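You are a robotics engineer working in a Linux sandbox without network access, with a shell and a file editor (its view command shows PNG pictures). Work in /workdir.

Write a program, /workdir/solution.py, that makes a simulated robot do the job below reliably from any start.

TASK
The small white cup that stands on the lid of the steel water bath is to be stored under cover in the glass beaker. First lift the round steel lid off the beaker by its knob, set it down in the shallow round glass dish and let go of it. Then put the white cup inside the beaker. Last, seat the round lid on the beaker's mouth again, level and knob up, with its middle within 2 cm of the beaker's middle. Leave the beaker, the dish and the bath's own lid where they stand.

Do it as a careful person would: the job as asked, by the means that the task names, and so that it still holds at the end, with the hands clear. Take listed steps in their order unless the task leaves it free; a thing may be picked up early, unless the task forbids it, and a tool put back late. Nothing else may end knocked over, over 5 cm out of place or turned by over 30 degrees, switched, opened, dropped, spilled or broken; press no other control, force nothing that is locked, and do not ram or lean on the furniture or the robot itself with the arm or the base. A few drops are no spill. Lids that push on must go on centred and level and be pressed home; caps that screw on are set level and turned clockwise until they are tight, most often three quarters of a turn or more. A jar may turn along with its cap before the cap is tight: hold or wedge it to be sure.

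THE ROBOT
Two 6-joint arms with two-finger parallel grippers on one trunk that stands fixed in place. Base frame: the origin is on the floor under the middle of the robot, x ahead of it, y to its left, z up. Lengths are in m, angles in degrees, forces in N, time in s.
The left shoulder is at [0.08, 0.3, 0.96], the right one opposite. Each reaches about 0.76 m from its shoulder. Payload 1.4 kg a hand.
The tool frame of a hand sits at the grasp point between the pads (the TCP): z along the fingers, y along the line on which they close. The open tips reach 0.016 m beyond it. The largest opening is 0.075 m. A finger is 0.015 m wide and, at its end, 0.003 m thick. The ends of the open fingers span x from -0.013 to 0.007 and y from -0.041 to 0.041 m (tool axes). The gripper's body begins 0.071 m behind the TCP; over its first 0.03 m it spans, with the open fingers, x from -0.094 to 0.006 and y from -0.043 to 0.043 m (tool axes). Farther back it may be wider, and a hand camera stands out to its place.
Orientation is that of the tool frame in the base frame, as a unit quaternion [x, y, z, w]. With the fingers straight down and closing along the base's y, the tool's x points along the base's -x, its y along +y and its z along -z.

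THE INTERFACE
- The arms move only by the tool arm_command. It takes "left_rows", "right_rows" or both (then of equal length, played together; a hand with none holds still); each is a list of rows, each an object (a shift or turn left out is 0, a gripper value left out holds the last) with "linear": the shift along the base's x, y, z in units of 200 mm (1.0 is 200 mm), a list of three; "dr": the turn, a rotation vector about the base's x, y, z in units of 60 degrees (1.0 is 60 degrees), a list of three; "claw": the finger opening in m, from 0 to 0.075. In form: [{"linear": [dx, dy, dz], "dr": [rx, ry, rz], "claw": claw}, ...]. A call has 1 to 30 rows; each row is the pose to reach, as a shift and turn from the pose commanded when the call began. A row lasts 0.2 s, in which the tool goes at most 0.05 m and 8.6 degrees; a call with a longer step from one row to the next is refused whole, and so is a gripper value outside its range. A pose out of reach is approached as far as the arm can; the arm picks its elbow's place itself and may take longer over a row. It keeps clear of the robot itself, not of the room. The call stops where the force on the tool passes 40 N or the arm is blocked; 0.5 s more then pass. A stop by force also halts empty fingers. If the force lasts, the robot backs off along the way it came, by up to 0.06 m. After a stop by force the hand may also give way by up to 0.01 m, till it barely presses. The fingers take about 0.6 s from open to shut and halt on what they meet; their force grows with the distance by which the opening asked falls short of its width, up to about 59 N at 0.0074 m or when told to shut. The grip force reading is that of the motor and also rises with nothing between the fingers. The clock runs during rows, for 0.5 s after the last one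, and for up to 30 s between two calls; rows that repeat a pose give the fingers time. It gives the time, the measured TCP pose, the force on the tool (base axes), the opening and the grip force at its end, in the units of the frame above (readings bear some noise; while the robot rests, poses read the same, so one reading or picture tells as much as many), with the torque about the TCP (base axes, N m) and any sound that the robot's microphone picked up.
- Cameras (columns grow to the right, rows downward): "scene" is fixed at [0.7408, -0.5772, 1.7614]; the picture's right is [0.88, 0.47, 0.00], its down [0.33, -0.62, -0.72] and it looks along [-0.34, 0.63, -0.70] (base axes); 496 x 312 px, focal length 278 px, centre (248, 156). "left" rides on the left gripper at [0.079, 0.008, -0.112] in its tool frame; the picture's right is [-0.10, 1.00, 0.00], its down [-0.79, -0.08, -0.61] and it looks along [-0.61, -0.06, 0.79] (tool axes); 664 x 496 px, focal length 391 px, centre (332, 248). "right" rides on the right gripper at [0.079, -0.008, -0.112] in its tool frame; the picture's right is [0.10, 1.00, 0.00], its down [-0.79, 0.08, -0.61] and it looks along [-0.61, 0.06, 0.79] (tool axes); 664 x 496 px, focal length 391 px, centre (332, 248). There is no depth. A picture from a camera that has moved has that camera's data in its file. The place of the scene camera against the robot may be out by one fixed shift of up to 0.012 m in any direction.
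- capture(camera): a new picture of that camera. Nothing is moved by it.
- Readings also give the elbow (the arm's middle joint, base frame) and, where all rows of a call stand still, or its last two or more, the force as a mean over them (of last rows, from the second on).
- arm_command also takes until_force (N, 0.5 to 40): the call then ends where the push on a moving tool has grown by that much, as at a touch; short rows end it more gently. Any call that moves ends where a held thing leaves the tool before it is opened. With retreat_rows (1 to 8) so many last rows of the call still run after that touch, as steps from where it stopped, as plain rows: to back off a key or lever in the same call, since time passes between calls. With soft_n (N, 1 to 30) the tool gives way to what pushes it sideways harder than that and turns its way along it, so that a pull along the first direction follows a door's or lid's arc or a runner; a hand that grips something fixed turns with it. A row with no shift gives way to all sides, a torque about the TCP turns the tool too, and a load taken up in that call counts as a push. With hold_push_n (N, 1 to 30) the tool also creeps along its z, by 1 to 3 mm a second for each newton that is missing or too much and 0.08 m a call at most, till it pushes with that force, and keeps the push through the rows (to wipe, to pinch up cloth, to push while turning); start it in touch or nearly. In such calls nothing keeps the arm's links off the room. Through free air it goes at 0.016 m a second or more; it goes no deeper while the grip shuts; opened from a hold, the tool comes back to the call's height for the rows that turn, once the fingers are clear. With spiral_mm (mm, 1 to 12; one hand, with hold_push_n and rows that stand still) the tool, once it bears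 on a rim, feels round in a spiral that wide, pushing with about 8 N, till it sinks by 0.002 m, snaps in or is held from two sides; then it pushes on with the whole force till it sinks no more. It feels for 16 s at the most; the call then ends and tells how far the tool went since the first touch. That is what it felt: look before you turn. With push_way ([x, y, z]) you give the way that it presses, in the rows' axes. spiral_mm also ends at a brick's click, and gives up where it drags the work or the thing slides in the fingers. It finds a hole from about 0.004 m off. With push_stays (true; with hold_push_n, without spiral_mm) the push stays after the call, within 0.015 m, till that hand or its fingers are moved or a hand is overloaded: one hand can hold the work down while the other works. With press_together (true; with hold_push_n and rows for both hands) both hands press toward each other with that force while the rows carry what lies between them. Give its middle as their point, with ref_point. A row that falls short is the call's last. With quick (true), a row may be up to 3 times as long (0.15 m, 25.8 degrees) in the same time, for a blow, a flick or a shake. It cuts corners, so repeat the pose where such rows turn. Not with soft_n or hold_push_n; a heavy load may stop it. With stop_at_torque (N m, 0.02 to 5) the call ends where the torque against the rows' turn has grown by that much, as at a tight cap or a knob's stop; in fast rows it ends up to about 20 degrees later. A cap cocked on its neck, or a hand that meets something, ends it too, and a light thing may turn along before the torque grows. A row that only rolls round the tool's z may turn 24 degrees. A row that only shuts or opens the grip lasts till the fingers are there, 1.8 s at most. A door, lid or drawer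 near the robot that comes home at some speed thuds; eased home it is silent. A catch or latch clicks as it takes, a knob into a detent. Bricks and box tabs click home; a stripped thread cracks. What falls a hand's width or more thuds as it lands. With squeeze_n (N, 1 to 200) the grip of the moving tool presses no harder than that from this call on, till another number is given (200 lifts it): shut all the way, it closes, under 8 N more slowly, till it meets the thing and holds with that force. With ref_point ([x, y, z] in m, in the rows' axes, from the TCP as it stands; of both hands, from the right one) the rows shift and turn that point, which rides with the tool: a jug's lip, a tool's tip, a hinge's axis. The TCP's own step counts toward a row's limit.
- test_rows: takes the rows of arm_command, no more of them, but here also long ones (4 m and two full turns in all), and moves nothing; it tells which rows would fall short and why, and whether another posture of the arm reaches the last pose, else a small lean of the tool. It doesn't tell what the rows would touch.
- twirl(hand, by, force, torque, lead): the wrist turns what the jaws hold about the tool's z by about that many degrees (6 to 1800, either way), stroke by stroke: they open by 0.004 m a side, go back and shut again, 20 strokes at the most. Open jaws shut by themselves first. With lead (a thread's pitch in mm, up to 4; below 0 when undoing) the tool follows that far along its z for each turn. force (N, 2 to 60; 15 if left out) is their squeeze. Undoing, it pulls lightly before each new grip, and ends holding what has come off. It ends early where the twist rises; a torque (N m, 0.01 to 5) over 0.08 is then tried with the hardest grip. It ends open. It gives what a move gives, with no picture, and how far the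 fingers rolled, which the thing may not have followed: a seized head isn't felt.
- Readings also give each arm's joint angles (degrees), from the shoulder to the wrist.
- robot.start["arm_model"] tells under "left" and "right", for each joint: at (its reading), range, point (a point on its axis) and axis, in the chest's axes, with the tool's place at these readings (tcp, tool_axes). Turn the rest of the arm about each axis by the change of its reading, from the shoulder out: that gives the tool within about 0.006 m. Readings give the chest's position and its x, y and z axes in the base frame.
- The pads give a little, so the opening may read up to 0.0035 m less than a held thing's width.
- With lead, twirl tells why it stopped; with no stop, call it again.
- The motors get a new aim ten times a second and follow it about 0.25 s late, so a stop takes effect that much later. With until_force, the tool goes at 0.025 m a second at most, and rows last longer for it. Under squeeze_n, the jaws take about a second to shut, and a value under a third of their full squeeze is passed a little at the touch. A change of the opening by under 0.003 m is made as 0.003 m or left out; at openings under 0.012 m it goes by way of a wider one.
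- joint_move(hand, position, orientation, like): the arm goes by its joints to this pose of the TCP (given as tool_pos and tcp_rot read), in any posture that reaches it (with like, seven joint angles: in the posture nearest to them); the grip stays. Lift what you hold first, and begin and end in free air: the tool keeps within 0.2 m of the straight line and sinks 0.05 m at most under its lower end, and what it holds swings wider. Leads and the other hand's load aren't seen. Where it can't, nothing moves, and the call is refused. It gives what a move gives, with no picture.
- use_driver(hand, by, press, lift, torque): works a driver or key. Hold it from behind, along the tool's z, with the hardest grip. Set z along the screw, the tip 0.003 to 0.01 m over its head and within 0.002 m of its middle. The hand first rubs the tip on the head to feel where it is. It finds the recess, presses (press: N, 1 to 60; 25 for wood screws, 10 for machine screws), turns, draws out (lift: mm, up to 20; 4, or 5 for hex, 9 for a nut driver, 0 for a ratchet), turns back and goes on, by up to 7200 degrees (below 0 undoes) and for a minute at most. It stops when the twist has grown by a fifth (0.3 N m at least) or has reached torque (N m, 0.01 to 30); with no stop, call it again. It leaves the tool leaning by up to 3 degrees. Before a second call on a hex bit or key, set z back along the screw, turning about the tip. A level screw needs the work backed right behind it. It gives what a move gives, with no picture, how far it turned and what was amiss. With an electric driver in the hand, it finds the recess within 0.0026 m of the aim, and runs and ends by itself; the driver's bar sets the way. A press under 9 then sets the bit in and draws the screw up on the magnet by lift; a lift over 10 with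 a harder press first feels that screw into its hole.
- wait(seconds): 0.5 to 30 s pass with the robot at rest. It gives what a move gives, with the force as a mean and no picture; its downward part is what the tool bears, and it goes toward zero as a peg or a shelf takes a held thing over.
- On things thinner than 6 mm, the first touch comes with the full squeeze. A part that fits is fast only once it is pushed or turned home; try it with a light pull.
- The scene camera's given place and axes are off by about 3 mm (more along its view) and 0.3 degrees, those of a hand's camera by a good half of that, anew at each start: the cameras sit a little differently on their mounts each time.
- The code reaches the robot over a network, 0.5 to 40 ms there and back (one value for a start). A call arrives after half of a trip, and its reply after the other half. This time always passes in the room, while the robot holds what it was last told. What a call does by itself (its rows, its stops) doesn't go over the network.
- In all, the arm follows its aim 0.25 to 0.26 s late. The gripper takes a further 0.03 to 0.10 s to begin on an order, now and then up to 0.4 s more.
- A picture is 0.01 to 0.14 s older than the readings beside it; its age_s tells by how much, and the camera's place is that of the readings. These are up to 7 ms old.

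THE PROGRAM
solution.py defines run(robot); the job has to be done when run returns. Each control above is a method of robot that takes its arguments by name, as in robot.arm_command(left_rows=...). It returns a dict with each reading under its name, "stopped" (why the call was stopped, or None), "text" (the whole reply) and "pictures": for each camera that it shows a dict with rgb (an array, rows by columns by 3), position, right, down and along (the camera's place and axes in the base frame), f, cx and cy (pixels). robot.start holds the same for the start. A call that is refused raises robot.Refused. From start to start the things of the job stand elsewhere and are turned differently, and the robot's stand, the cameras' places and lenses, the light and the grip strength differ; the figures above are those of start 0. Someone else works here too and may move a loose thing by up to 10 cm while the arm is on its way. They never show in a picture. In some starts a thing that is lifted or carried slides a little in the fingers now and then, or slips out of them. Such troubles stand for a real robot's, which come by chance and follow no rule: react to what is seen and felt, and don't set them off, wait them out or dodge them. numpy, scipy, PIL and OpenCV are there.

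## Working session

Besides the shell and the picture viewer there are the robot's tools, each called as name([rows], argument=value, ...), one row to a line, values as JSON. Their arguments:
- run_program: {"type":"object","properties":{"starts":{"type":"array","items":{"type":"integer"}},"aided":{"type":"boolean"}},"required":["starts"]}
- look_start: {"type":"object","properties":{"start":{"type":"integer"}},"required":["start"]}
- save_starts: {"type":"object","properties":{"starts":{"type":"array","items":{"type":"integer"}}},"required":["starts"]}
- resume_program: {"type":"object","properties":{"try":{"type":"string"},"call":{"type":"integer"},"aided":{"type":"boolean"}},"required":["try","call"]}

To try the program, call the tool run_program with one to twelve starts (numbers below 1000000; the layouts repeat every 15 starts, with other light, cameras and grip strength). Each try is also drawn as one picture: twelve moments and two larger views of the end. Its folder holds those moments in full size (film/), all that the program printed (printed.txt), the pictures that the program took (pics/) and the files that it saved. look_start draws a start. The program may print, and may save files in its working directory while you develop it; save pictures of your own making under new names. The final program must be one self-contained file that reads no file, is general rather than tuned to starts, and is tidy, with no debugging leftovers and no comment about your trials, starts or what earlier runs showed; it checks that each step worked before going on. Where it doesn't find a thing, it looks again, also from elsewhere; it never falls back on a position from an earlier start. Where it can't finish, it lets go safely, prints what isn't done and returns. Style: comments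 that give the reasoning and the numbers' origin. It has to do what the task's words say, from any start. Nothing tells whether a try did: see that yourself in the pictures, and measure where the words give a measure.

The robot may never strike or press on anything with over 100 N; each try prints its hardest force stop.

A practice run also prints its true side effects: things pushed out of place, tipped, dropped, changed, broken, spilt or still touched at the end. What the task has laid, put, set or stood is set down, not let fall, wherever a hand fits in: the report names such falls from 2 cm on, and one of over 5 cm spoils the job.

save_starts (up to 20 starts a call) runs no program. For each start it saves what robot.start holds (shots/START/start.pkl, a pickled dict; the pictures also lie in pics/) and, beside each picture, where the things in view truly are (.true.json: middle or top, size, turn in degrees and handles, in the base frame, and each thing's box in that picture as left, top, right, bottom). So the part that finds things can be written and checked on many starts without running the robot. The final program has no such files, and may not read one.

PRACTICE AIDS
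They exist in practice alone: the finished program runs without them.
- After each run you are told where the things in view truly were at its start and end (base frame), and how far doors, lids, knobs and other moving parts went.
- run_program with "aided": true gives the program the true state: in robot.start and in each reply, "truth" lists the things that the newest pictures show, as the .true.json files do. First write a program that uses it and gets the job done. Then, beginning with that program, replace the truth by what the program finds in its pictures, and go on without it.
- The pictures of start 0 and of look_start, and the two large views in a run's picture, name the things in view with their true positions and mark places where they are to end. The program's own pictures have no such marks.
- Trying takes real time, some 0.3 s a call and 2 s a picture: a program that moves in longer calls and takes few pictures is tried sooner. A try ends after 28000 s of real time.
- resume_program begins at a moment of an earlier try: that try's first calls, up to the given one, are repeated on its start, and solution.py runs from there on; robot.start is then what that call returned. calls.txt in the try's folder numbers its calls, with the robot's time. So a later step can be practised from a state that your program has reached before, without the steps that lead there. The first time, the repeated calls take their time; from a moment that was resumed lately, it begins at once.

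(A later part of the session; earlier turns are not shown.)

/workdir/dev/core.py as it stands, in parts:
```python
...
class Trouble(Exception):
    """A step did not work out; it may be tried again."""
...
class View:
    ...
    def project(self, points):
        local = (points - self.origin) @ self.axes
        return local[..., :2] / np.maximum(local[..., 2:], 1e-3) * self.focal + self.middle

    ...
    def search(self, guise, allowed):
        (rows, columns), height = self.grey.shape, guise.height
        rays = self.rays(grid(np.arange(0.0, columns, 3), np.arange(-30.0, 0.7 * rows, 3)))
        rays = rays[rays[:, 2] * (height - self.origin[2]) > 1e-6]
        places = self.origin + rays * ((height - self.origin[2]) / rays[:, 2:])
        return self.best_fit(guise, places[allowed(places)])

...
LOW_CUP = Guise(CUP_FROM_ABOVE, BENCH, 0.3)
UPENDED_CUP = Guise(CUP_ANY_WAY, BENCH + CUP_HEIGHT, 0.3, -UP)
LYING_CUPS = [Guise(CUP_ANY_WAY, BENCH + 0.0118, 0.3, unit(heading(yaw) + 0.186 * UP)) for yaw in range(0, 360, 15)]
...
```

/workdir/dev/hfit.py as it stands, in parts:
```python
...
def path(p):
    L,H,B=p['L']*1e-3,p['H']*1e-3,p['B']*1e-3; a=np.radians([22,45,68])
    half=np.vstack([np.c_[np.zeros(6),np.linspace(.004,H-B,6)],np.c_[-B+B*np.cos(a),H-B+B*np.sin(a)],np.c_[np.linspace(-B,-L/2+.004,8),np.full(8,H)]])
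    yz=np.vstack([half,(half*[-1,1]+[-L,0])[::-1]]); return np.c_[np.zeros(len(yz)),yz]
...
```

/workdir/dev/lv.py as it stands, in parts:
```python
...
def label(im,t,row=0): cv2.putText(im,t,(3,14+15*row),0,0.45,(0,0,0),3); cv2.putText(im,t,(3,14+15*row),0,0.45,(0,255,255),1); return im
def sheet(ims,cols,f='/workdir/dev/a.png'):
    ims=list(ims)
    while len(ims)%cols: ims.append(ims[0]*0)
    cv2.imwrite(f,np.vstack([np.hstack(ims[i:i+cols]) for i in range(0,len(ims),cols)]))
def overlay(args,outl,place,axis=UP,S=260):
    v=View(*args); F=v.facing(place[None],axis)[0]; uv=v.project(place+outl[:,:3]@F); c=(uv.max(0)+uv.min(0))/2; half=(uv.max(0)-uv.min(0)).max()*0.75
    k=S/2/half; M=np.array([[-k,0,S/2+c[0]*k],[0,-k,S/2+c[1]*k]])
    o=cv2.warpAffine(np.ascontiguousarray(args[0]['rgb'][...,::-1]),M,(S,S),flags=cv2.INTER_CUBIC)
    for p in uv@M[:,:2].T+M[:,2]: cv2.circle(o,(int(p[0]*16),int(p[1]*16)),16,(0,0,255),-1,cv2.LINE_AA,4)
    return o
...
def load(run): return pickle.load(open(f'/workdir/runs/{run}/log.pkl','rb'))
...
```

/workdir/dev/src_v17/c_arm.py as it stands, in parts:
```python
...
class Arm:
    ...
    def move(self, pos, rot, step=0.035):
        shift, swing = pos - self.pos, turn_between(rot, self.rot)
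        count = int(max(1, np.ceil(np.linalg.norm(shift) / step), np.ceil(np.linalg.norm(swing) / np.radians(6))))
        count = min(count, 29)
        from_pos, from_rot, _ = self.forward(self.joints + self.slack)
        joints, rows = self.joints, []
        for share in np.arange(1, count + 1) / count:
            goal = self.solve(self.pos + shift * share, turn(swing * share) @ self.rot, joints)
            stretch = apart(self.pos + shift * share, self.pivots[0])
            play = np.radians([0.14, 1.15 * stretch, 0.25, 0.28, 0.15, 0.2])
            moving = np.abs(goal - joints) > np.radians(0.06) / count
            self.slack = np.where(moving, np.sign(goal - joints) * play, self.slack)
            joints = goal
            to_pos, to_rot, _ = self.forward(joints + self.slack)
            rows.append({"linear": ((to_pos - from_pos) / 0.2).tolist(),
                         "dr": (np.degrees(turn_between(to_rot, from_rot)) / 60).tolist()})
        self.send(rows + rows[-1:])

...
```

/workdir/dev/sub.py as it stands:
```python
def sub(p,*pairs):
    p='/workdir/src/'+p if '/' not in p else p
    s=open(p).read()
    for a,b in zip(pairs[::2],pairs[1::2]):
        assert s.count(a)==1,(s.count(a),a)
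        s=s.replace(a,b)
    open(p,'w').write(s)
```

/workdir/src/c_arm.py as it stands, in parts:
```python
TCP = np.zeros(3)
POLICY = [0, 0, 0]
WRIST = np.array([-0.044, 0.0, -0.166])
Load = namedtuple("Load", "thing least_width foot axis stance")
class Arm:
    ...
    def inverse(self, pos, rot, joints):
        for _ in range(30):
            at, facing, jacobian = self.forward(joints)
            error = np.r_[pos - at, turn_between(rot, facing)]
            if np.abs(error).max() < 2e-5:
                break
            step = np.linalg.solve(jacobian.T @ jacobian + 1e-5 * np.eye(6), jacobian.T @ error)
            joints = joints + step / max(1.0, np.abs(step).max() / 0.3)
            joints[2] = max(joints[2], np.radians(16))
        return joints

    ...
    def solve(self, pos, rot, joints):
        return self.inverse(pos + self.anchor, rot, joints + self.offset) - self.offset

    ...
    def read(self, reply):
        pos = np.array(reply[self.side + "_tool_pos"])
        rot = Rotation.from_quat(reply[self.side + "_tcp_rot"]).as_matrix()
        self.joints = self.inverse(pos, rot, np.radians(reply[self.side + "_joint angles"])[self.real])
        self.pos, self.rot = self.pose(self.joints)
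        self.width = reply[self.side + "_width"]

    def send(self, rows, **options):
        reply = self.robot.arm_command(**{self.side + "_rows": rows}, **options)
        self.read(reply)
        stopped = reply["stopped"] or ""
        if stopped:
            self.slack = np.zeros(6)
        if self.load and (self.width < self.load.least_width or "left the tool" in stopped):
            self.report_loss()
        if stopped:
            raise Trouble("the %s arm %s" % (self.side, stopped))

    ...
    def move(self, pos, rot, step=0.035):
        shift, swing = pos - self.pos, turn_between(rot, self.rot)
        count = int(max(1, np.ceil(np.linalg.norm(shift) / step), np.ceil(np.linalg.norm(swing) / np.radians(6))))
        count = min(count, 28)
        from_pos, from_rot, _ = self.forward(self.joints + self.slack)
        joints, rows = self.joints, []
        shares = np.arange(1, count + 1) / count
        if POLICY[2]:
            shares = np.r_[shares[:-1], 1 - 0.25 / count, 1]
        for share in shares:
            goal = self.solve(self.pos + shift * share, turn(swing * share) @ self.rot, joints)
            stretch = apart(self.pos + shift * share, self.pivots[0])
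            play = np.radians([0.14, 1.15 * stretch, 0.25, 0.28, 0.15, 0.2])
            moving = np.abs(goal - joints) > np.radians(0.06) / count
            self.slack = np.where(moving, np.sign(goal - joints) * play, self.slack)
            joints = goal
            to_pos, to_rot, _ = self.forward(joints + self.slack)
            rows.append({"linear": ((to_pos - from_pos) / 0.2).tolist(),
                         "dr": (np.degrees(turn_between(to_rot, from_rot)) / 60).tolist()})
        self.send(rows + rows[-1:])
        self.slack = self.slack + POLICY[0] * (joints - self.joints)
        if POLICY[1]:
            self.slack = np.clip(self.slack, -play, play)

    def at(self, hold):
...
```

```bash
cd /workdir && cat dev/wrap.py dev/x6.py dev/lv.py dev/sub.py dev/mk.sh build.sh; ls dev; ls; ls tries 2>/dev/null | tail -30
```

```text
# ---- development wrapper ----
import pickle as _pk, traceback as _tb, sys as _sys, time as _time
_LOG=[]; _TRUTH={}; _CLOCK=[0]
def _note(*a): _LOG.append(('note',_CLOCK[0],' '.join(str(np.round(x,4).tolist()) if isinstance(x,(np.ndarray,float,np.floating)) else str(x) for x in a)))
class _Proxy:
    def __init__(s,r):
        s._r=r; s.start=r.start; s.Refused=r.Refused; s._n=0; s._t(r.start); _LOG.append(('start',r.start))
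    def _t(s,rep):
        for t in rep.get('truth') or []: _TRUTH[t['name']]=t
    def __getattr__(s,k):
        f=getattr(s._r,k)
        def g(**kw):
            rep=f(**kw); s._n+=1; s._t(rep); _CLOCK[0]=rep.get('clock',_CLOCK[0])
            _LOG.append(('call',s._n,k,kw,{a:b for a,b in rep.items() if a!='pictures'})); return rep
        return g
def _caller(n=2):
    f=_sys._getframe(n); o=[]
    while f and len(o)<3:
        if not f.f_code.co_name.startswith(('_','<')): o.append(f.f_code.co_name)
        f=f.f_back
    return '<'.join(o)
def _patch():
    v0=View.__init__
    def _init(s,*a):
        v0(s,*a); s.n=len(_LOG); _LOG.append(('view',s.n,a,dict(_TRUTH),_caller(),_CLOCK[0]))
    View.__init__=_init
    def _name(o): return [k for k,v in globals().items() if v is getattr(o,'outline',o)][0]
    for nm in ('search','track','fit_held'):
        def mk(nm,f):
            def _g(s,o,*a,**k):
                r=f(s,o,*a,**k); _LOG.append((nm,s.n,_name(o),[x for x in a if not callable(x)],r,_caller(),getattr(o,'axis',UP))); return r
            return _g
        setattr(View,nm,mk(nm,getattr(View,nm)))
    h0=View.fit_handle
    def _fh(s,near,span):
        r=h0(s,near,span); _LOG.append(('fit_handle',s.n,'HANDLE',[near],r,_caller())); return r
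    View.fit_handle=_fh
    m0=Arm.move
    def _move(s,pos,rot=None,*a,**k):
        R=s.rot if rot is None else rot
        try: m0(s,pos,rot,*a,**k)
        finally: _LOG.append(('move',s.side,np.array(pos),R,s.pos,s.rot,s.joints,s.width,_caller(),dict(_TRUTH)))
    Arm.move=_move
    b0=View.bench_edge
    def _be(s):
        r=b0(s); _note('edge',r); return r
    View.bench_edge=_be
    c0=Arm.calibrate
    def _cal(s,shots):
        e=s.eye; c0(s,shots); _note('calib',s.side,np.degrees(s.offset[3:]).round(2),(s.eye-e)*1e3)
    Arm.calibrate=_cal
    a0=Job.aim_at_cup
    def _aim(s):
        r=a0(s); _note('plan',mm(s.cup.place-s.handle+[-.024,-.035,0]),[int(x) for x in r.stance],r.width,'start',mm(r.start),'way',mm(r.way),'stroke',r.stroke if r.stroke is None else mm(r.stroke),'room',mm(r.room)); return r
    Job.aim_at_cup=_aim
    ch0=Space.choose
    def _ch(s,*a):
        r=ch0(s,*a); _note('choose',s.arm.side,r and [int(x) for x in r],_caller().split('<')[1]); return r
    Space.choose=_ch
    def mm(v): return str(np.round(np.array(v)*1e3).astype(int).tolist()).replace(' ','')
    t0=Trouble.__init__
    def _ti(s,*a): Exception.__init__(s,*a); _note('TROUBLE',*a,_caller())
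    Trouble.__init__=_ti
_run=run
def run(robot):
    _patch()
    try: _run(_Proxy(robot))
    finally: _pk.dump(_LOG,open('log.pkl','wb'))
def run(robot):
    job=Job(robot); job.survey_bench(); job.survey_bath(); arm=job.left
    while not arm.load:
        job.find_cup_on_bath(); job.attempt(job.reach_for_cup,1); job.withdraw()
    rng=np.random.default_rng(int(job.lid.place[0]*1e6))
    hold=arm.load.foot; f=arm.at(hold); arm.carry(np.array([job.edge+.03,f[1],f[2]]))
    arm.carry(np.array([job.edge+.02,.08,1.08]),Stance(-20,60))
    k=int(round(abs(job.lid.place[1])*1e3))%4
    st=[Stance(-20,10,0),Stance(-20,20,90),Stance(-20,70,112),Stance(-20,20,-100)][rng.integers(4)]
    print(st)
    arm.carry(np.array([job.edge+.04,.08,1.03]),st); arm.carry(np.array([job.edge+.06,.08,.96]),st); arm.release(.05)
    job.park(arm)
    for a in (job.right,job.left):
        job.make_way_for(a)
        for shot in job.bench_shots(a): a.view(shot)
    job.park(job.left)
    c=np.array(_TRUTH['small white cup']['centre']); print(_TRUTH['small white cup'])
    for st in (Stance(30,24,0),Stance(20,10,70),Stance(30,10,-70),Stance(10,48,0)):
        for up in (.055,.03):
            try:
                job.right.travel(c+up*UP-(up>.04)*.03*heading(st.yaw),st,PAD_HOLD,TRAVEL); job.right.look()
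            except Trouble as t: print(t); break
        job.withdraw()
"""lv.py run [from_clock [to_clock]] [-m] [-p]: text log; -p draws detections into dev/a.png, -f full views"""
import pickle,sys,numpy as np
np.set_printoptions(precision=1,suppress=True,linewidth=220,floatmode='fixed')
exec(open('/workdir/dev/core.py').read())
def label(im,t,row=0): cv2.putText(im,t,(3,14+15*row),0,0.45,(0,0,0),3); cv2.putText(im,t,(3,14+15*row),0,0.45,(0,255,255),1); return im
def sheet(ims,cols,f='/workdir/dev/a.png'):
    ims=list(ims)
    while len(ims)%cols: ims.append(ims[0]*0)
    cv2.imwrite(f,np.vstack([np.hstack(ims[i:i+cols]) for i in range(0,len(ims),cols)]))
def overlay(args,outl,place,axis=UP,S=260):
    v=View(*args); F=v.facing(place[None],axis)[0]; uv=v.project(place+outl[:,:3]@F); c=(uv.max(0)+uv.min(0))/2; half=(uv.max(0)-uv.min(0)).max()*0.75
    k=S/2/half; M=np.array([[-k,0,S/2+c[0]*k],[0,-k,S/2+c[1]*k]])
    o=cv2.warpAffine(np.ascontiguousarray(args[0]['rgb'][...,::-1]),M,(S,S),flags=cv2.INTER_CUBIC)
    for p in uv@M[:,:2].T+M[:,2]: cv2.circle(o,(int(p[0]*16),int(p[1]*16)),16,(0,0,255),-1,cv2.LINE_AA,4)
    return o
NAME={'COVERED_BEAKER':('plug',0),'LID':('plug',0),'BEAKER':('lab beaker',1),'DISH':('petri dish',1),'CUP':('small white cup',0),'CUP_FROM_SIDE':('small white cup',0),'CUP_FROM_ABOVE':('small white cup',0),'CUP_ANY_WAY':('small white cup',0)}
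def true(tr,o):
    n,i=NAME.get(o,(None,0))
    if n not in tr: return None
    return np.r_[tr[n]['centre'][:2],tr[n]['foot_top_z'][i]]
def mm(v): return str(np.round(np.array(v)*1e3,1).tolist()).replace(' ','')
def load(run): return pickle.load(open(f'/workdir/runs/{run}/log.pkl','rb'))
if __name__=='__main__':
    A=[a for a in sys.argv[1:] if a[0]!='-']; O=[a for a in sys.argv[1:] if a[0]=='-']
    L=load(A[0]); t0=float(A[1]) if len(A)>1 else 0; t1=float(A[2]) if len(A)>2 else 1e9
    clock=0; ims=[]; full=[]; n=0
    for e in L:
        if e[0]=='call': clock=e[4].get('clock',clock); n=e[1]
        if not t0<=clock<=t1: continue
        if e[0]=='note': print(f'{clock:.0f}s #{n}',e[2])
        elif e[0]=='call' and e[2]!='capture':
            rows=e[3].get('left_rows') or e[3].get('right_rows'); h='left' if 'left_rows' in e[3] else 'right'
            if rows and 'claw' in rows[0] and '-q' not in O: print(f'{clock:.0f}s #{n} {h} claw',rows[0]['claw'],'->',e[4][h+'_width'],e[4][h+'_gripper_force'])
            if e[4].get('stopped'): print(f'{clock:.0f}s #{n} STOP',e[4]['stopped'])
            snd=[l for l in e[4].get('text','').split('\n') if 'sound' in l.lower() or 'heard' in l.lower()]
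            if snd: print(f'{clock:.0f}s #{n}',snd)
        elif e[0]=='move' and '-m' in O: print(f'{clock:.0f}s #{n} {e[1][0]} to',mm(e[2]),'err',mm(e[4]-e[2]),'p%.0f'%np.degrees(np.arccos(-e[3][2,2])),'w%.1f'%(e[7]*1e3),e[8].split('<')[-1])
        elif e[0]=='view' and '-f' in O:
            full.append(label(cv2.resize(np.ascontiguousarray(e[2][0]['rgb'][::-1,::-1,::-1]),None,fx=.6,fy=.6,interpolation=cv2.INTER_AREA),f'{clock:.0f}s #{n} '+e[4].split('<')[-1]))
        elif e[0]=='fit_handle':
            v=L[e[1]]; r=e[4]; t=true(v[3],'CUP'); c0=globals().get('c0',t)
            if '-q' not in O: print(f'{clock:.0f}s #{n} handle {r[1]:.2f} chg',mm(r[0]-e[3][0]),*(['err',mm(r[0]-c0-[-.024,-.035,0]),'true cup',mm(t-c0),v[3]['small white cup']['tilt']] if t is not None else []))
        elif e[0] in('search','track','fit_held'):
            v=L[e[1]]; r=e[4]; t=true(v[3],e[2])
            if e[2]=='CUP_ANY_WAY':
                if r[1]<max(x[4][1] for x in L if x[0]==e[0] and x[1]==e[1] and x[2]==e[2]): continue
                if t is not None: t=np.array(v[3]['small white cup']['centre'])-.0105*e[6]
                print('   axis',np.round(e[6],2).tolist(),'tilt',v[3].get('small white cup',{}).get('tilt'),end=' ')
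            if r[0] is None: print(f'{clock:.0f}s',e[0],e[2],'none'); continue
            x=''
            if e[0]=='fit_held': x=' tilt '+str(np.degrees(r[1][:2]).round(1))+' slid '+mm(r[0]-e[3][0])
            if e[0]=='track': x=' chg '+mm(r[0]-e[3][0])
            if '-q' not in O: print(f'{clock:.0f}s #{n} {e[0]} {e[2][:7]} {r[-1]:.2f}',('err '+mm(r[0]-t) if t is not None else 'at '+mm(r[0]))+x)
            if '-p' in O: ims.append(label(overlay(v[2],globals()[e[2]],r[0],r[1] if e[0]=='fit_held' else e[6] if len(e)>6 else UP),f'{clock:.0f}s {e[0]} {r[-1]:.2f}'))
    if ims: sheet(ims,6)
    if full: sheet(full,4,'/workdir/dev/b.png')
def sub(p,*pairs):
    p='/workdir/src/'+p if '/' not in p else p
    s=open(p).read()
    for a,b in zip(pairs[::2],pairs[1::2]):
        assert s.count(a)==1,(s.count(a),a)
        s=s.replace(a,b)
    open(p,'w').write(s)
#!/bin/sh
cd /workdir; ./build.sh; cat dev/core.py $1 dev/wrap.py > solution.py
#!/bin/sh
# build.sh [final]
cd /workdir; cat src/a_head.py src/b_vision.py src/c_arm.py src/c_plan.py src/d_job.py > dev/core.py
if [ "$1" = final ]; then cp dev/core.py solution.py; else cat dev/core.py dev/wrap.py > solution.py; fi
python -c "import ast;ast.parse(open('/workdir/solution.py').read())"
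a.png
a35.png
arm0.py
b.png
b35.png
band.py
base.py
c.png
clear.py
core.py
crop.png
crop.py
cupfit.py
cupv.py
d_job_old.py
e1.py
e2.py
e3.py
f1.py
f2.py
feas.py
feas2.py
feas3.py
fitplay.py
fitplay2.py
fr.py
g.txt
g0.txt
g1.txt
gmap.py
hfit.py
hprof.py
hshow.py
htest.py
hv.py
hv2.py
hv3.py
hyst.py
kin.py
lv.py
lviews.py
m0.png
m1.png
m2.png
m3.png
manh.py
mk.sh
mont.py
obs.pkl
old_left.pkl
pinch.py
pmap.py
r.txt
r1.py
sheet.py
sim.py
slips.py
src_v17
sub.py
t1.py
t2.py
t3.py
t4.py
t5.py
t6.py
t7.py
t8.py
t9.py
t_motion.py
tips.py
tmp.py
tri.py
util.py
views.pkl
vis0.py
vis1.py
vt.py
wrap.py
x1.py
x2.py
x3.py
x4.py
x5.py
x6.py
x7.py
z.py
zoom.py
build.sh
dev
pics
runs
shots
solution.py
src
start0
```

```bash
cd /workdir && python - <<'E'
exec(open('dev/sub.py').read())
sub('c_arm.py','POLICY = [0, 0, 0]\n','',
'''        count = min(count, 28)
''','''        count = min(count, 29)
''',
'''        shares = np.arange(1, count + 1) / count
        if POLICY[2]:
            shares = np.r_[shares[:-1], 1 - 0.25 / count, 1]
        for share in shares:
''','''        for share in np.arange(1, count + 1) / count:
''',
'''        self.slack = self.slack + POLICY[0] * (joints - self.joints)
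        if POLICY[1]:
            self.slack = np.clip(self.slack, -play, play)
''','''        self.slack = self.slack + 0.5 * (joints - self.joints)
''',
'''            step = np.linalg.solve(jacobian.T @ jacobian + 1e-5 * np.eye(6), jacobian.T @ error)
            joints = joints''','''            for _ in range(2):
                step = np.linalg.solve(jacobian.T @ jacobian + 1e-5 * np.eye(6), jacobian.T @ error)
                if joints[2] > np.radians(16) or step[2] >= 0:
                    break
                jacobian[:, 2] = 0
            joints = joints''',
'''        reply = self.robot.arm_command(**{self.side + "_rows": rows}, **options)
''','''        try:
            reply = self.robot.arm_command(**{self.side + "_rows": rows}, **options)
        except self.robot.Refused as refusal:
            raise Trouble("the %s arm refuses the move (%s)" % (self.side, refusal))
''')
E
./build.sh; cat > dev/t10.py <<'E'
import sys,time; sys.path.insert(0,'/workdir/dev')
from lv import *
for run in ['020_start1','020_start2','020_start3','020_start4']:
    L=load(run)
    views=[e for e in L if e[0]=='view']
    print(run,len(views))
    for e in views:
        t=e[3].get('small white cup'); print('  ',e[1],round(e[5]),e[4],t['centre'],t['tilt'],t.get('turn'),t.get('foot_top_z')) if e is views[-1] or 0 else None
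    print([ (i,e[4].split('<')[0],round(e[5])) for i,e in enumerate(views)])
    print(views[-1][3]['small white cup'])
E
python dev/t10.py; ls runs | tail -20
```

```text
020_start1 45
   213 134 view<look<run [0.437, 0.175, 0.911] 0 None [0.9, 0.921]
[(0, 'view', 15), (1, 'view', 15), (2, 'view', 15), (3, 'view', 15), (4, 'view', 15), (5, 'view', 15), (6, 'view', 15), (7, 'view', 15), (8, 'view', 15), (9, 'view', 15), (10, 'view', 15), (11, 'view', 15), (12, 'view', 15), (13, 'view', 15), (14, 'view', 15), (15, 'view', 28), (16, 'view', 28), (17, 'view', 28), (18, 'view', 28), (19, 'view', 28), (20, 'view', 28), (21, 'view', 28), (22, 'view', 28), (23, 'view', 28), (24, 'view', 28), (25, 'view', 37), (26, 'view', 40), (27, 'view', 79), (28, 'view', 81), (29, 'view', 83), (30, 'view', 85), (31, 'view', 88), (32, 'view', 92), (33, 'view', 94), (34, 'view', 97), (35, 'view', 99), (36, 'view', 101), (37, 'view', 103), (38, 'view', 106), (39, 'view', 110), (40, 'view', 114), (41, 'view', 124), (42, 'view', 126), (43, 'view', 132), (44, 'view', 134)]
{'name': 'small white cup', 'centre': [0.437, 0.175, 0.911], 'size': [0.03, 0.029, 0.021], 'yaw': 172.0, 'tilt': 0, 'foot_top_z': [0.9, 0.921]}
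020_start2 47
   237 146 view<look<run [0.484, 0.132, 0.913] 82 None [0.892, 0.935]
[(0, 'view', 14), (1, 'view', 14), (2, 'view', 14), (3, 'view', 14), (4, 'view', 14), (5, 'view', 14), (6, 'view', 14), (7, 'view', 14), (8, 'view', 14), (9, 'view', 14), (10, 'view', 14), (11, 'view', 14), (12, 'view', 14), (13, 'view', 14), (14, 'view', 14), (15, 'view', 24), (16, 'view', 24), (17, 'view', 24), (18, 'view', 24), (19, 'view', 24), (20, 'view', 24), (21, 'view', 24), (22, 'view', 24), (23, 'view', 24), (24, 'view', 24), (25, 'view', 34), (26, 'view', 37), (27, 'view', 46), (28, 'view', 50), (29, 'view', 93), (30, 'view', 95), (31, 'view', 96), (32, 'view', 98), (33, 'view', 102), (34, 'view', 105), (35, 'view', 107), (36, 'view', 110), (37, 'view', 112), (38, 'view', 114), (39, 'view', 116), (40, 'view', 119), (41, 'view', 122), (42, 'view', 127), (43, 'view', 138), (44, 'view', 140), (45, 'view', 144), (46, 'view', 146)]
{'name': 'small white cup', 'centre': [0.484, 0.132, 0.913], 'size': [0.03, 0.029, 0.021], 'yaw': -136.0, 'tilt': 82, 'foot_top_z': [0.892, 0.935]}
020_start3 45
   224 133 view<look<run [0.421, 0.07, 0.913] 82 None [0.891, 0.936]
[(0, 'view', 14), (1, 'view', 14), (2, 'view', 14), (3, 'view', 14), (4, 'view', 14), (5, 'view', 14), (6, 'view', 14), (7, 'view', 14), (8, 'view', 14), (9, 'view', 14), (10, 'view', 14), (11, 'view', 14), (12, 'view', 14), (13, 'view', 14), (14, 'view', 14), (15, 'view', 26), (16, 'view', 26), (17, 'view', 26), (18, 'view', 26), (19, 'view', 26), (20, 'view', 26), (21, 'view', 26), (22, 'view', 26), (23, 'view', 26), (24, 'view', 26), (25, 'view', 36), (26, 'view', 39), (27, 'view', 82), (28, 'view', 84), (29, 'view', 85), (30, 'view', 88), (31, 'view', 91), (32, 'view', 94), (33, 'view', 96), (34, 'view', 99), (35, 'view', 101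), (36, 'view', 103), (37, 'view', 105), (38, 'view', 108), (39, 'view', 111), (40, 'view', 115), (41, 'view', 125), (42, 'view', 126), (43, 'view', 132), (44, 'view', 133)]
{'name': 'small white cup', 'centre': [0.421, 0.07, 0.913], 'size': [0.03, 0.029, 0.021], 'yaw': 171.0, 'tilt': 82, 'foot_top_z': [0.891, 0.936]}
020_start4 49
   236 146 view<look<run [0.372, 0.006, 0.911] 180 None [0.9, 0.921]
[(0, 'view', 14), (1, 'view', 14), (2, 'view', 14), (3, 'view', 14), (4, 'view', 14), (5, 'view', 14), (6, 'view', 14), (7, 'view', 14), (8, 'view', 14), (9, 'view', 14), (10, 'view', 14), (11, 'view', 14), (12, 'view', 14), (13, 'view', 14), (14, 'view', 14), (15, 'view', 27), (16, 'view', 27), (17, 'view', 27), (18, 'view', 27), (19, 'view', 27), (20, 'view', 27), (21, 'view', 27), (22, 'view', 27), (23, 'view', 27), (24, 'view', 27), (25, 'view', 35), (26, 'view', 39), (27, 'view', 78), (28, 'view', 80), (29, 'view', 82), (30, 'view', 84), (31, 'view', 87), (32, 'view', 91), (33, 'view', 93), (34, 'view', 96), (35, 'view', 98), (36, 'view', 100), (37, 'view', 102), (38, 'view', 105), (39, 'view', 108), (40, 'view', 112), (41, 'view', 121), (42, 'view', 122), (43, 'view', 128), (44, 'view', 129), (45, 'view', 137), (46, 'view', 139), (47, 'view', 145), (48, 'view', 146)]
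{'name': 'small white cup', 'centre': [0.372, 0.006, 0.911], 'size': [0.03, 0.029, 0.021], 'yaw': 3.0, 'tilt': 180, 'foot_top_z': [0.9, 0.921]}
017_start19
017_start35
017_start45
017_start53
017_start54
017_start8
018_start19
018_start27
018_start35
018_start57
018_start58
018_start59
019_start8
020_start1
020_start2
020_start3
020_start4
020_start5
021_start12
021_start2
```

```bash
cd /workdir && cat > dev/t10.py <<'E'
import sys,time; sys.path.insert(0,'/workdir/dev')
from lv import *
def on_bench(places):
    return (places[:, 0] > 0.28) & (places[:, 0] < 0.75) & (np.abs(places[:, 1]) < 0.65)
G=[LOW_CUP,UPENDED_CUP]+LYING_CUPS
ims=[]
for run in sys.argv[1:]:
    L=load(run)
    views=[e for e in L if e[0]=='view' and e[5]>70]
    print(run)
    for e in views:
        v=View(*e[2]); c=np.array(e[3]['small white cup']['centre']); t=time.time()
        R=[(*v.search(g,on_bench),g) for g in G]; dt=time.time()-t
        uv=v.project(c); vis=0<uv[0]<664 and 0<uv[1]<496 and v.free[int(uv[1]),int(uv[0])]>0
        def f(r): return '%.2f d%3.0f'%(r[1],1e3*np.linalg.norm(r[0]+.0105*r[2].axis-c)) if r[0] is not None else 'none'
        b=max(R[2:],key=lambda r:r[1])
        print(round(e[5]),'vis' if vis else '   ','%.2f'%np.linalg.norm(v.origin-c),'up',f(R[0]),'| down',f(R[1]),'| lying',f(b),'yaw',round(np.degrees(np.arctan2(b[2].axis[1],b[2].axis[0]))),'%.1fs'%dt)
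        b=max(R,key=lambda r:r[1])
        if b[0] is not None: ims.append(label(overlay(e[2],b[2].outline,b[0],b[2].axis,180),'%d %.2f'%(e[5],b[1])))
sheet(ims,10)
E
python dev/t10.py 020_start2 020_start3 > dev/g0.txt & python dev/t10.py 020_start1 020_start4 > dev/g1.txt; wait; cat dev/g0.txt dev/g1.txt
```

```text
020_start2
93 vis 0.56 up 0.06 d 28 | down 0.27 d  8 | lying 0.37 d154 yaw 120 8.8s
95     0.64 up 0.04 d520 | down 0.18 d479 | lying 0.26 d538 yaw -90 6.4s
96     0.62 up 0.06 d649 | down 0.16 d323 | lying 0.26 d755 yaw 0 10.6s
98 vis 0.52 up 0.10 d265 | down 0.27 d  4 | lying 0.36 d315 yaw 150 12.5s
102     0.51 up 0.15 d235 | down 0.26 d170 | lying 0.32 d162 yaw 120 10.8s
105     0.57 up 0.07 d309 | down 0.27 d 99 | lying 0.38 d147 yaw -45 16.8s
107     0.67 up 0.06 d470 | down 0.18 d478 | lying 0.26 d536 yaw 180 9.2s
110     0.47 up 0.12 d472 | down 0.30 d410 | lying 0.37 d233 yaw -90 6.5s
112     0.42 up 0.03 d  9 | down 0.20 d466 | lying 0.35 d459 yaw -135 8.6s
114 vis 0.38 up 0.07 d141 | down 0.29 d 19 | lying 0.42 d430 yaw -135 13.0s
116     0.44 up 0.11 d333 | down 0.28 d447 | lying 0.38 d340 yaw -165 11.8s
119     0.48 up 0.08 d422 | down 0.19 d270 | lying 0.39 d321 yaw -90 10.1s
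122 vis 0.41 up 0.09 d447 | down 0.30 d495 | lying 0.42 d 14 yaw 150 15.9s
127 vis 0.40 up 0.18 d526 | down 0.28 d527 | lying 0.45 d534 yaw -165 11.3s
138 vis 0.22 up 0.12 d416 | down 0.34 d 12 | lying 0.36 d  4 yaw -60 13.5s
140 vis 0.20 up 0.11 d100 | down 0.28 d242 | lying 0.36 d398 yaw 150 13.9s
144 vis 0.20 up 0.00 d328 | down 0.33 d311 | lying 0.36 d 87 yaw -30 14.7s
146 vis 0.21 up 0.05 d392 | down 0.31 d 89 | lying 0.39 d  6 yaw 180 13.5s
020_start3
82 vis 0.49 up 0.07 d 78 | down 0.34 d395 | lying 0.40 d  7 yaw -120 9.9s
84     0.57 up 0.06 d651 | down 0.23 d381 | lying 0.34 d389 yaw -150 6.9s
85     0.55 up 0.07 d573 | down 0.21 d395 | lying 0.38 d395 yaw -150 12.5s
88 vis 0.45 up 0.08 d232 | down 0.34 d374 | lying 0.43 d421 yaw 150 12.6s
91 vis 0.44 up 0.10 d121 | down 0.26 d 11 | lying 0.41 d 12 yaw -120 10.8s
94     0.50 up 0.06 d273 | down 0.23 d 77 | lying 0.31 d 93 yaw -135 16.6s
96     0.60 up 0.09 d524 | down 0.17 d378 | lying 0.25 d704 yaw 105 9.8s
99     0.47 up 0.10 d541 | down 0.37 d490 | lying 0.38 d533 yaw -150 6.8s
101     0.41 up 0.06 d 93 | down 0.20 d559 | lying 0.38 d458 yaw -135 8.4s
103 vis 0.37 up 0.07 d120 | down 0.28 d  5 | lying 0.41 d376 yaw -135 13.4s
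105     0.44 up 0.10 d554 | down 0.30 d523 | lying 0.37 d461 yaw -165 11.7s
108     0.49 up 0.09 d528 | down 0.25 d493 | lying 0.42 d407 yaw -90 10.4s
111 vis 0.40 up 0.04 d609 | down 0.34 d575 | lying 0.37 d  6 yaw 135 17.5s
115     0.37 up 0.07 d180 | down 0.23 d155 | lying 0.29 d183 yaw -105 11.3s
125 vis 0.21 up 0.04 d275 | down 0.33 d428 | lying 0.44 d  3 yaw -105 15.9s
126 vis 0.16 up 0.06 d199 | down 0.22 d 13 | lying 0.43 d  3 yaw -105 17.4s
132 vis 0.20 up 0.15 d 92 | down 0.31 d  3 | lying 0.37 d 81 yaw 0 18.5s
133 vis 0.18 up 0.17 d144 | down 0.31 d  2 | lying 0.54 d 70 yaw 0 18.3s
020_start1
79 vis 0.52 up 0.44 d  8 | down 0.32 d 34 | lying 0.38 d370 yaw 150 9.2s
81     0.61 up 0.07 d527 | down 0.05 d343 | lying 0.17 d529 yaw -150 6.5s
83     0.59 up 0.06 d602 | down 0.31 d283 | lying 0.34 d285 yaw -165 11.1s
85 vis 0.49 up 0.42 d  5 | down 0.39 d355 | lying 0.38 d376 yaw -120 12.6s
88 vis 0.48 up 0.36 d 16 | down 0.33 d  4 | lying 0.32 d  8 yaw -135 10.5s
92     0.54 up 0.07 d200 | down 0.26 d486 | lying 0.39 d176 yaw -45 16.0s
94     0.63 up 0.08 d445 | down 0.17 d544 | lying 0.25 d746 yaw 105 10.2s
97     0.46 up 0.10 d499 | down 0.38 d445 | lying 0.40 d494 yaw -150 6.2s
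99     0.41 up 0.08 d 51 | down 0.22 d479 | lying 0.37 d462 yaw -135 8.5s
101 vis 0.37 up 0.54 d  6 | down 0.32 d 20 | lying 0.44 d389 yaw -135 13.6s
103     0.44 up 0.11 d345 | down 0.25 d504 | lying 0.38 d417 yaw -75 13.0s
106     0.48 up 0.10 d520 | down 0.23 d313 | lying 0.43 d347 yaw -90 10.6s
110 vis 0.40 up 0.44 d  6 | down 0.37 d529 | lying 0.42 d509 yaw -135 16.8s
114 vis 0.38 up 0.49 d  3 | down 0.42 d 26 | lying 0.42 d  7 yaw -15 11.7s
124 vis 0.23 up 0.50 d  9 | down 0.31 d337 | lying 0.43 d 14 yaw -150 17.4s
126 vis 0.22 up 0.51 d 12 | down 0.32 d334 | lying 0.31 d 27 yaw -150 16.3s
132 vis 0.20 up 0.58 d  6 | down 0.38 d  5 | lying 0.46 d119 yaw 0 16.8s
134 vis 0.19 up 0.61 d  4 | down 0.34 d  4 | lying 0.44 d176 yaw 0 16.6s
020_start4
78     0.42 up 0.05 d383 | down 0.22 d294 | lying 0.35 d293 yaw 45 8.5s
80     0.50 up 0.04 d609 | down 0.06 d666 | lying 0.13 d711 yaw 150 6.2s
82     0.48 up 0.05 d527 | down 0.09 d254 | lying 0.10 d738 yaw 120 11.4s
84 vis 0.39 up 0.07 d 98 | down 0.49 d  3 | lying 0.46 d255 yaw 135 14.2s
87 vis 0.38 up 0.08 d196 | down 0.49 d  4 | lying 0.40 d  1 yaw 45 11.6s
91     0.43 up 0.07 d374 | down 0.23 d 96 | lying 0.32 d257 yaw 0 17.6s
93     0.52 up 0.09 d652 | down 0.11 d607 | lying 0.24 d606 yaw 0 10.2s
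96     0.49 up 0.09 d654 | down 0.25 d447 | lying 0.38 d445 yaw -75 6.5s
98     0.42 up 0.05 d 73 | down 0.18 d379 | lying 0.41 d450 yaw -135 8.3s
100 vis 0.38 up 0.11 d471 | down 0.40 d  9 | lying 0.39 d216 yaw 120 13.2s
102     0.47 up 0.08 d602 | down 0.30 d628 | lying 0.59 d746 yaw -60 11.5s
105     0.51 up 0.09 d675 | down 0.22 d646 | lying 0.31 d600 yaw -30 9.6s
108     0.42 up 0.24 d547 | down 0.31 d666 | lying 0.38 d528 yaw -60 18.9s
112 vis 0.37 up 0.12 d157 | down 0.41 d  5 | lying 0.42 d  3 yaw -45 12.6s
121 vis 0.20 up 0.05 d215 | down 0.48 d  4 | lying 0.39 d245 yaw 105 17.7s
122 vis 0.16 up 0.10 d202 | down 0.42 d  4 | lying 0.30 d200 yaw 15 18.4s
128 vis 0.20 up 0.15 d131 | down 0.57 d  3 | lying 0.42 d 81 yaw 0 15.4s
129 vis 0.17 up 0.17 d159 | down 0.52 d  3 | lying 0.47 d 70 yaw 0 17.0s
137 vis 0.20 up 0.17 d 73 | down 0.53 d  1 | lying 0.45 d 71 yaw 180 15.4s
139 vis 0.17 up 0.10 d 97 | down 0.57 d  2 | lying 0.35 d  1 yaw -90 17.0s
145 vis 0.19 up 0.09 d237 | down 0.30 d  6 | lying 0.29 d148 yaw 90 12.9s
146 vis 0.15 up 0.11 d236 | down 0.29 d250 | lying 0.34 d108 yaw 30 13.7s
```

```bash
cd /workdir && cat > dev/t11.py <<'E'
import sys,time; sys.path.insert(0,'/workdir/dev')
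from lv import *
ims=[]
for run in sys.argv[1:]:
    L=load(run)
    views=[e for e in L if e[0]=='view' and e[5]>70]
    row=[]
    for e in views:
        v=View(*e[2]); c=np.array(e[3]['small white cup']['centre'])
        uv=v.project(c); vis=0<uv[0]<664 and 0<uv[1]<496 and v.free[int(uv[1]),int(uv[0])]>0
        if not vis: continue
        half=.04*v.focal/np.linalg.norm(v.origin-c); S=150; k=S/2/half
        M=np.array([[-k,0,S/2+uv[0]*k],[0,-k,S/2+uv[1]*k]])
        row.append(label(cv2.warpAffine(np.ascontiguousarray(e[2][0]['rgb'][...,::-1]),M,(S,S),flags=cv2.INTER_CUBIC),str(round(e[5]))))
    row=(row+[row[0]*0]*10)[:10]; ims+=row
sheet(ims,10)
E
python dev/t11.py 020_start1 020_start2 020_start3 020_start4; python dev/lv.py 020_start3 80 112 -f -q >/dev/null
```

```text
(no output)
```

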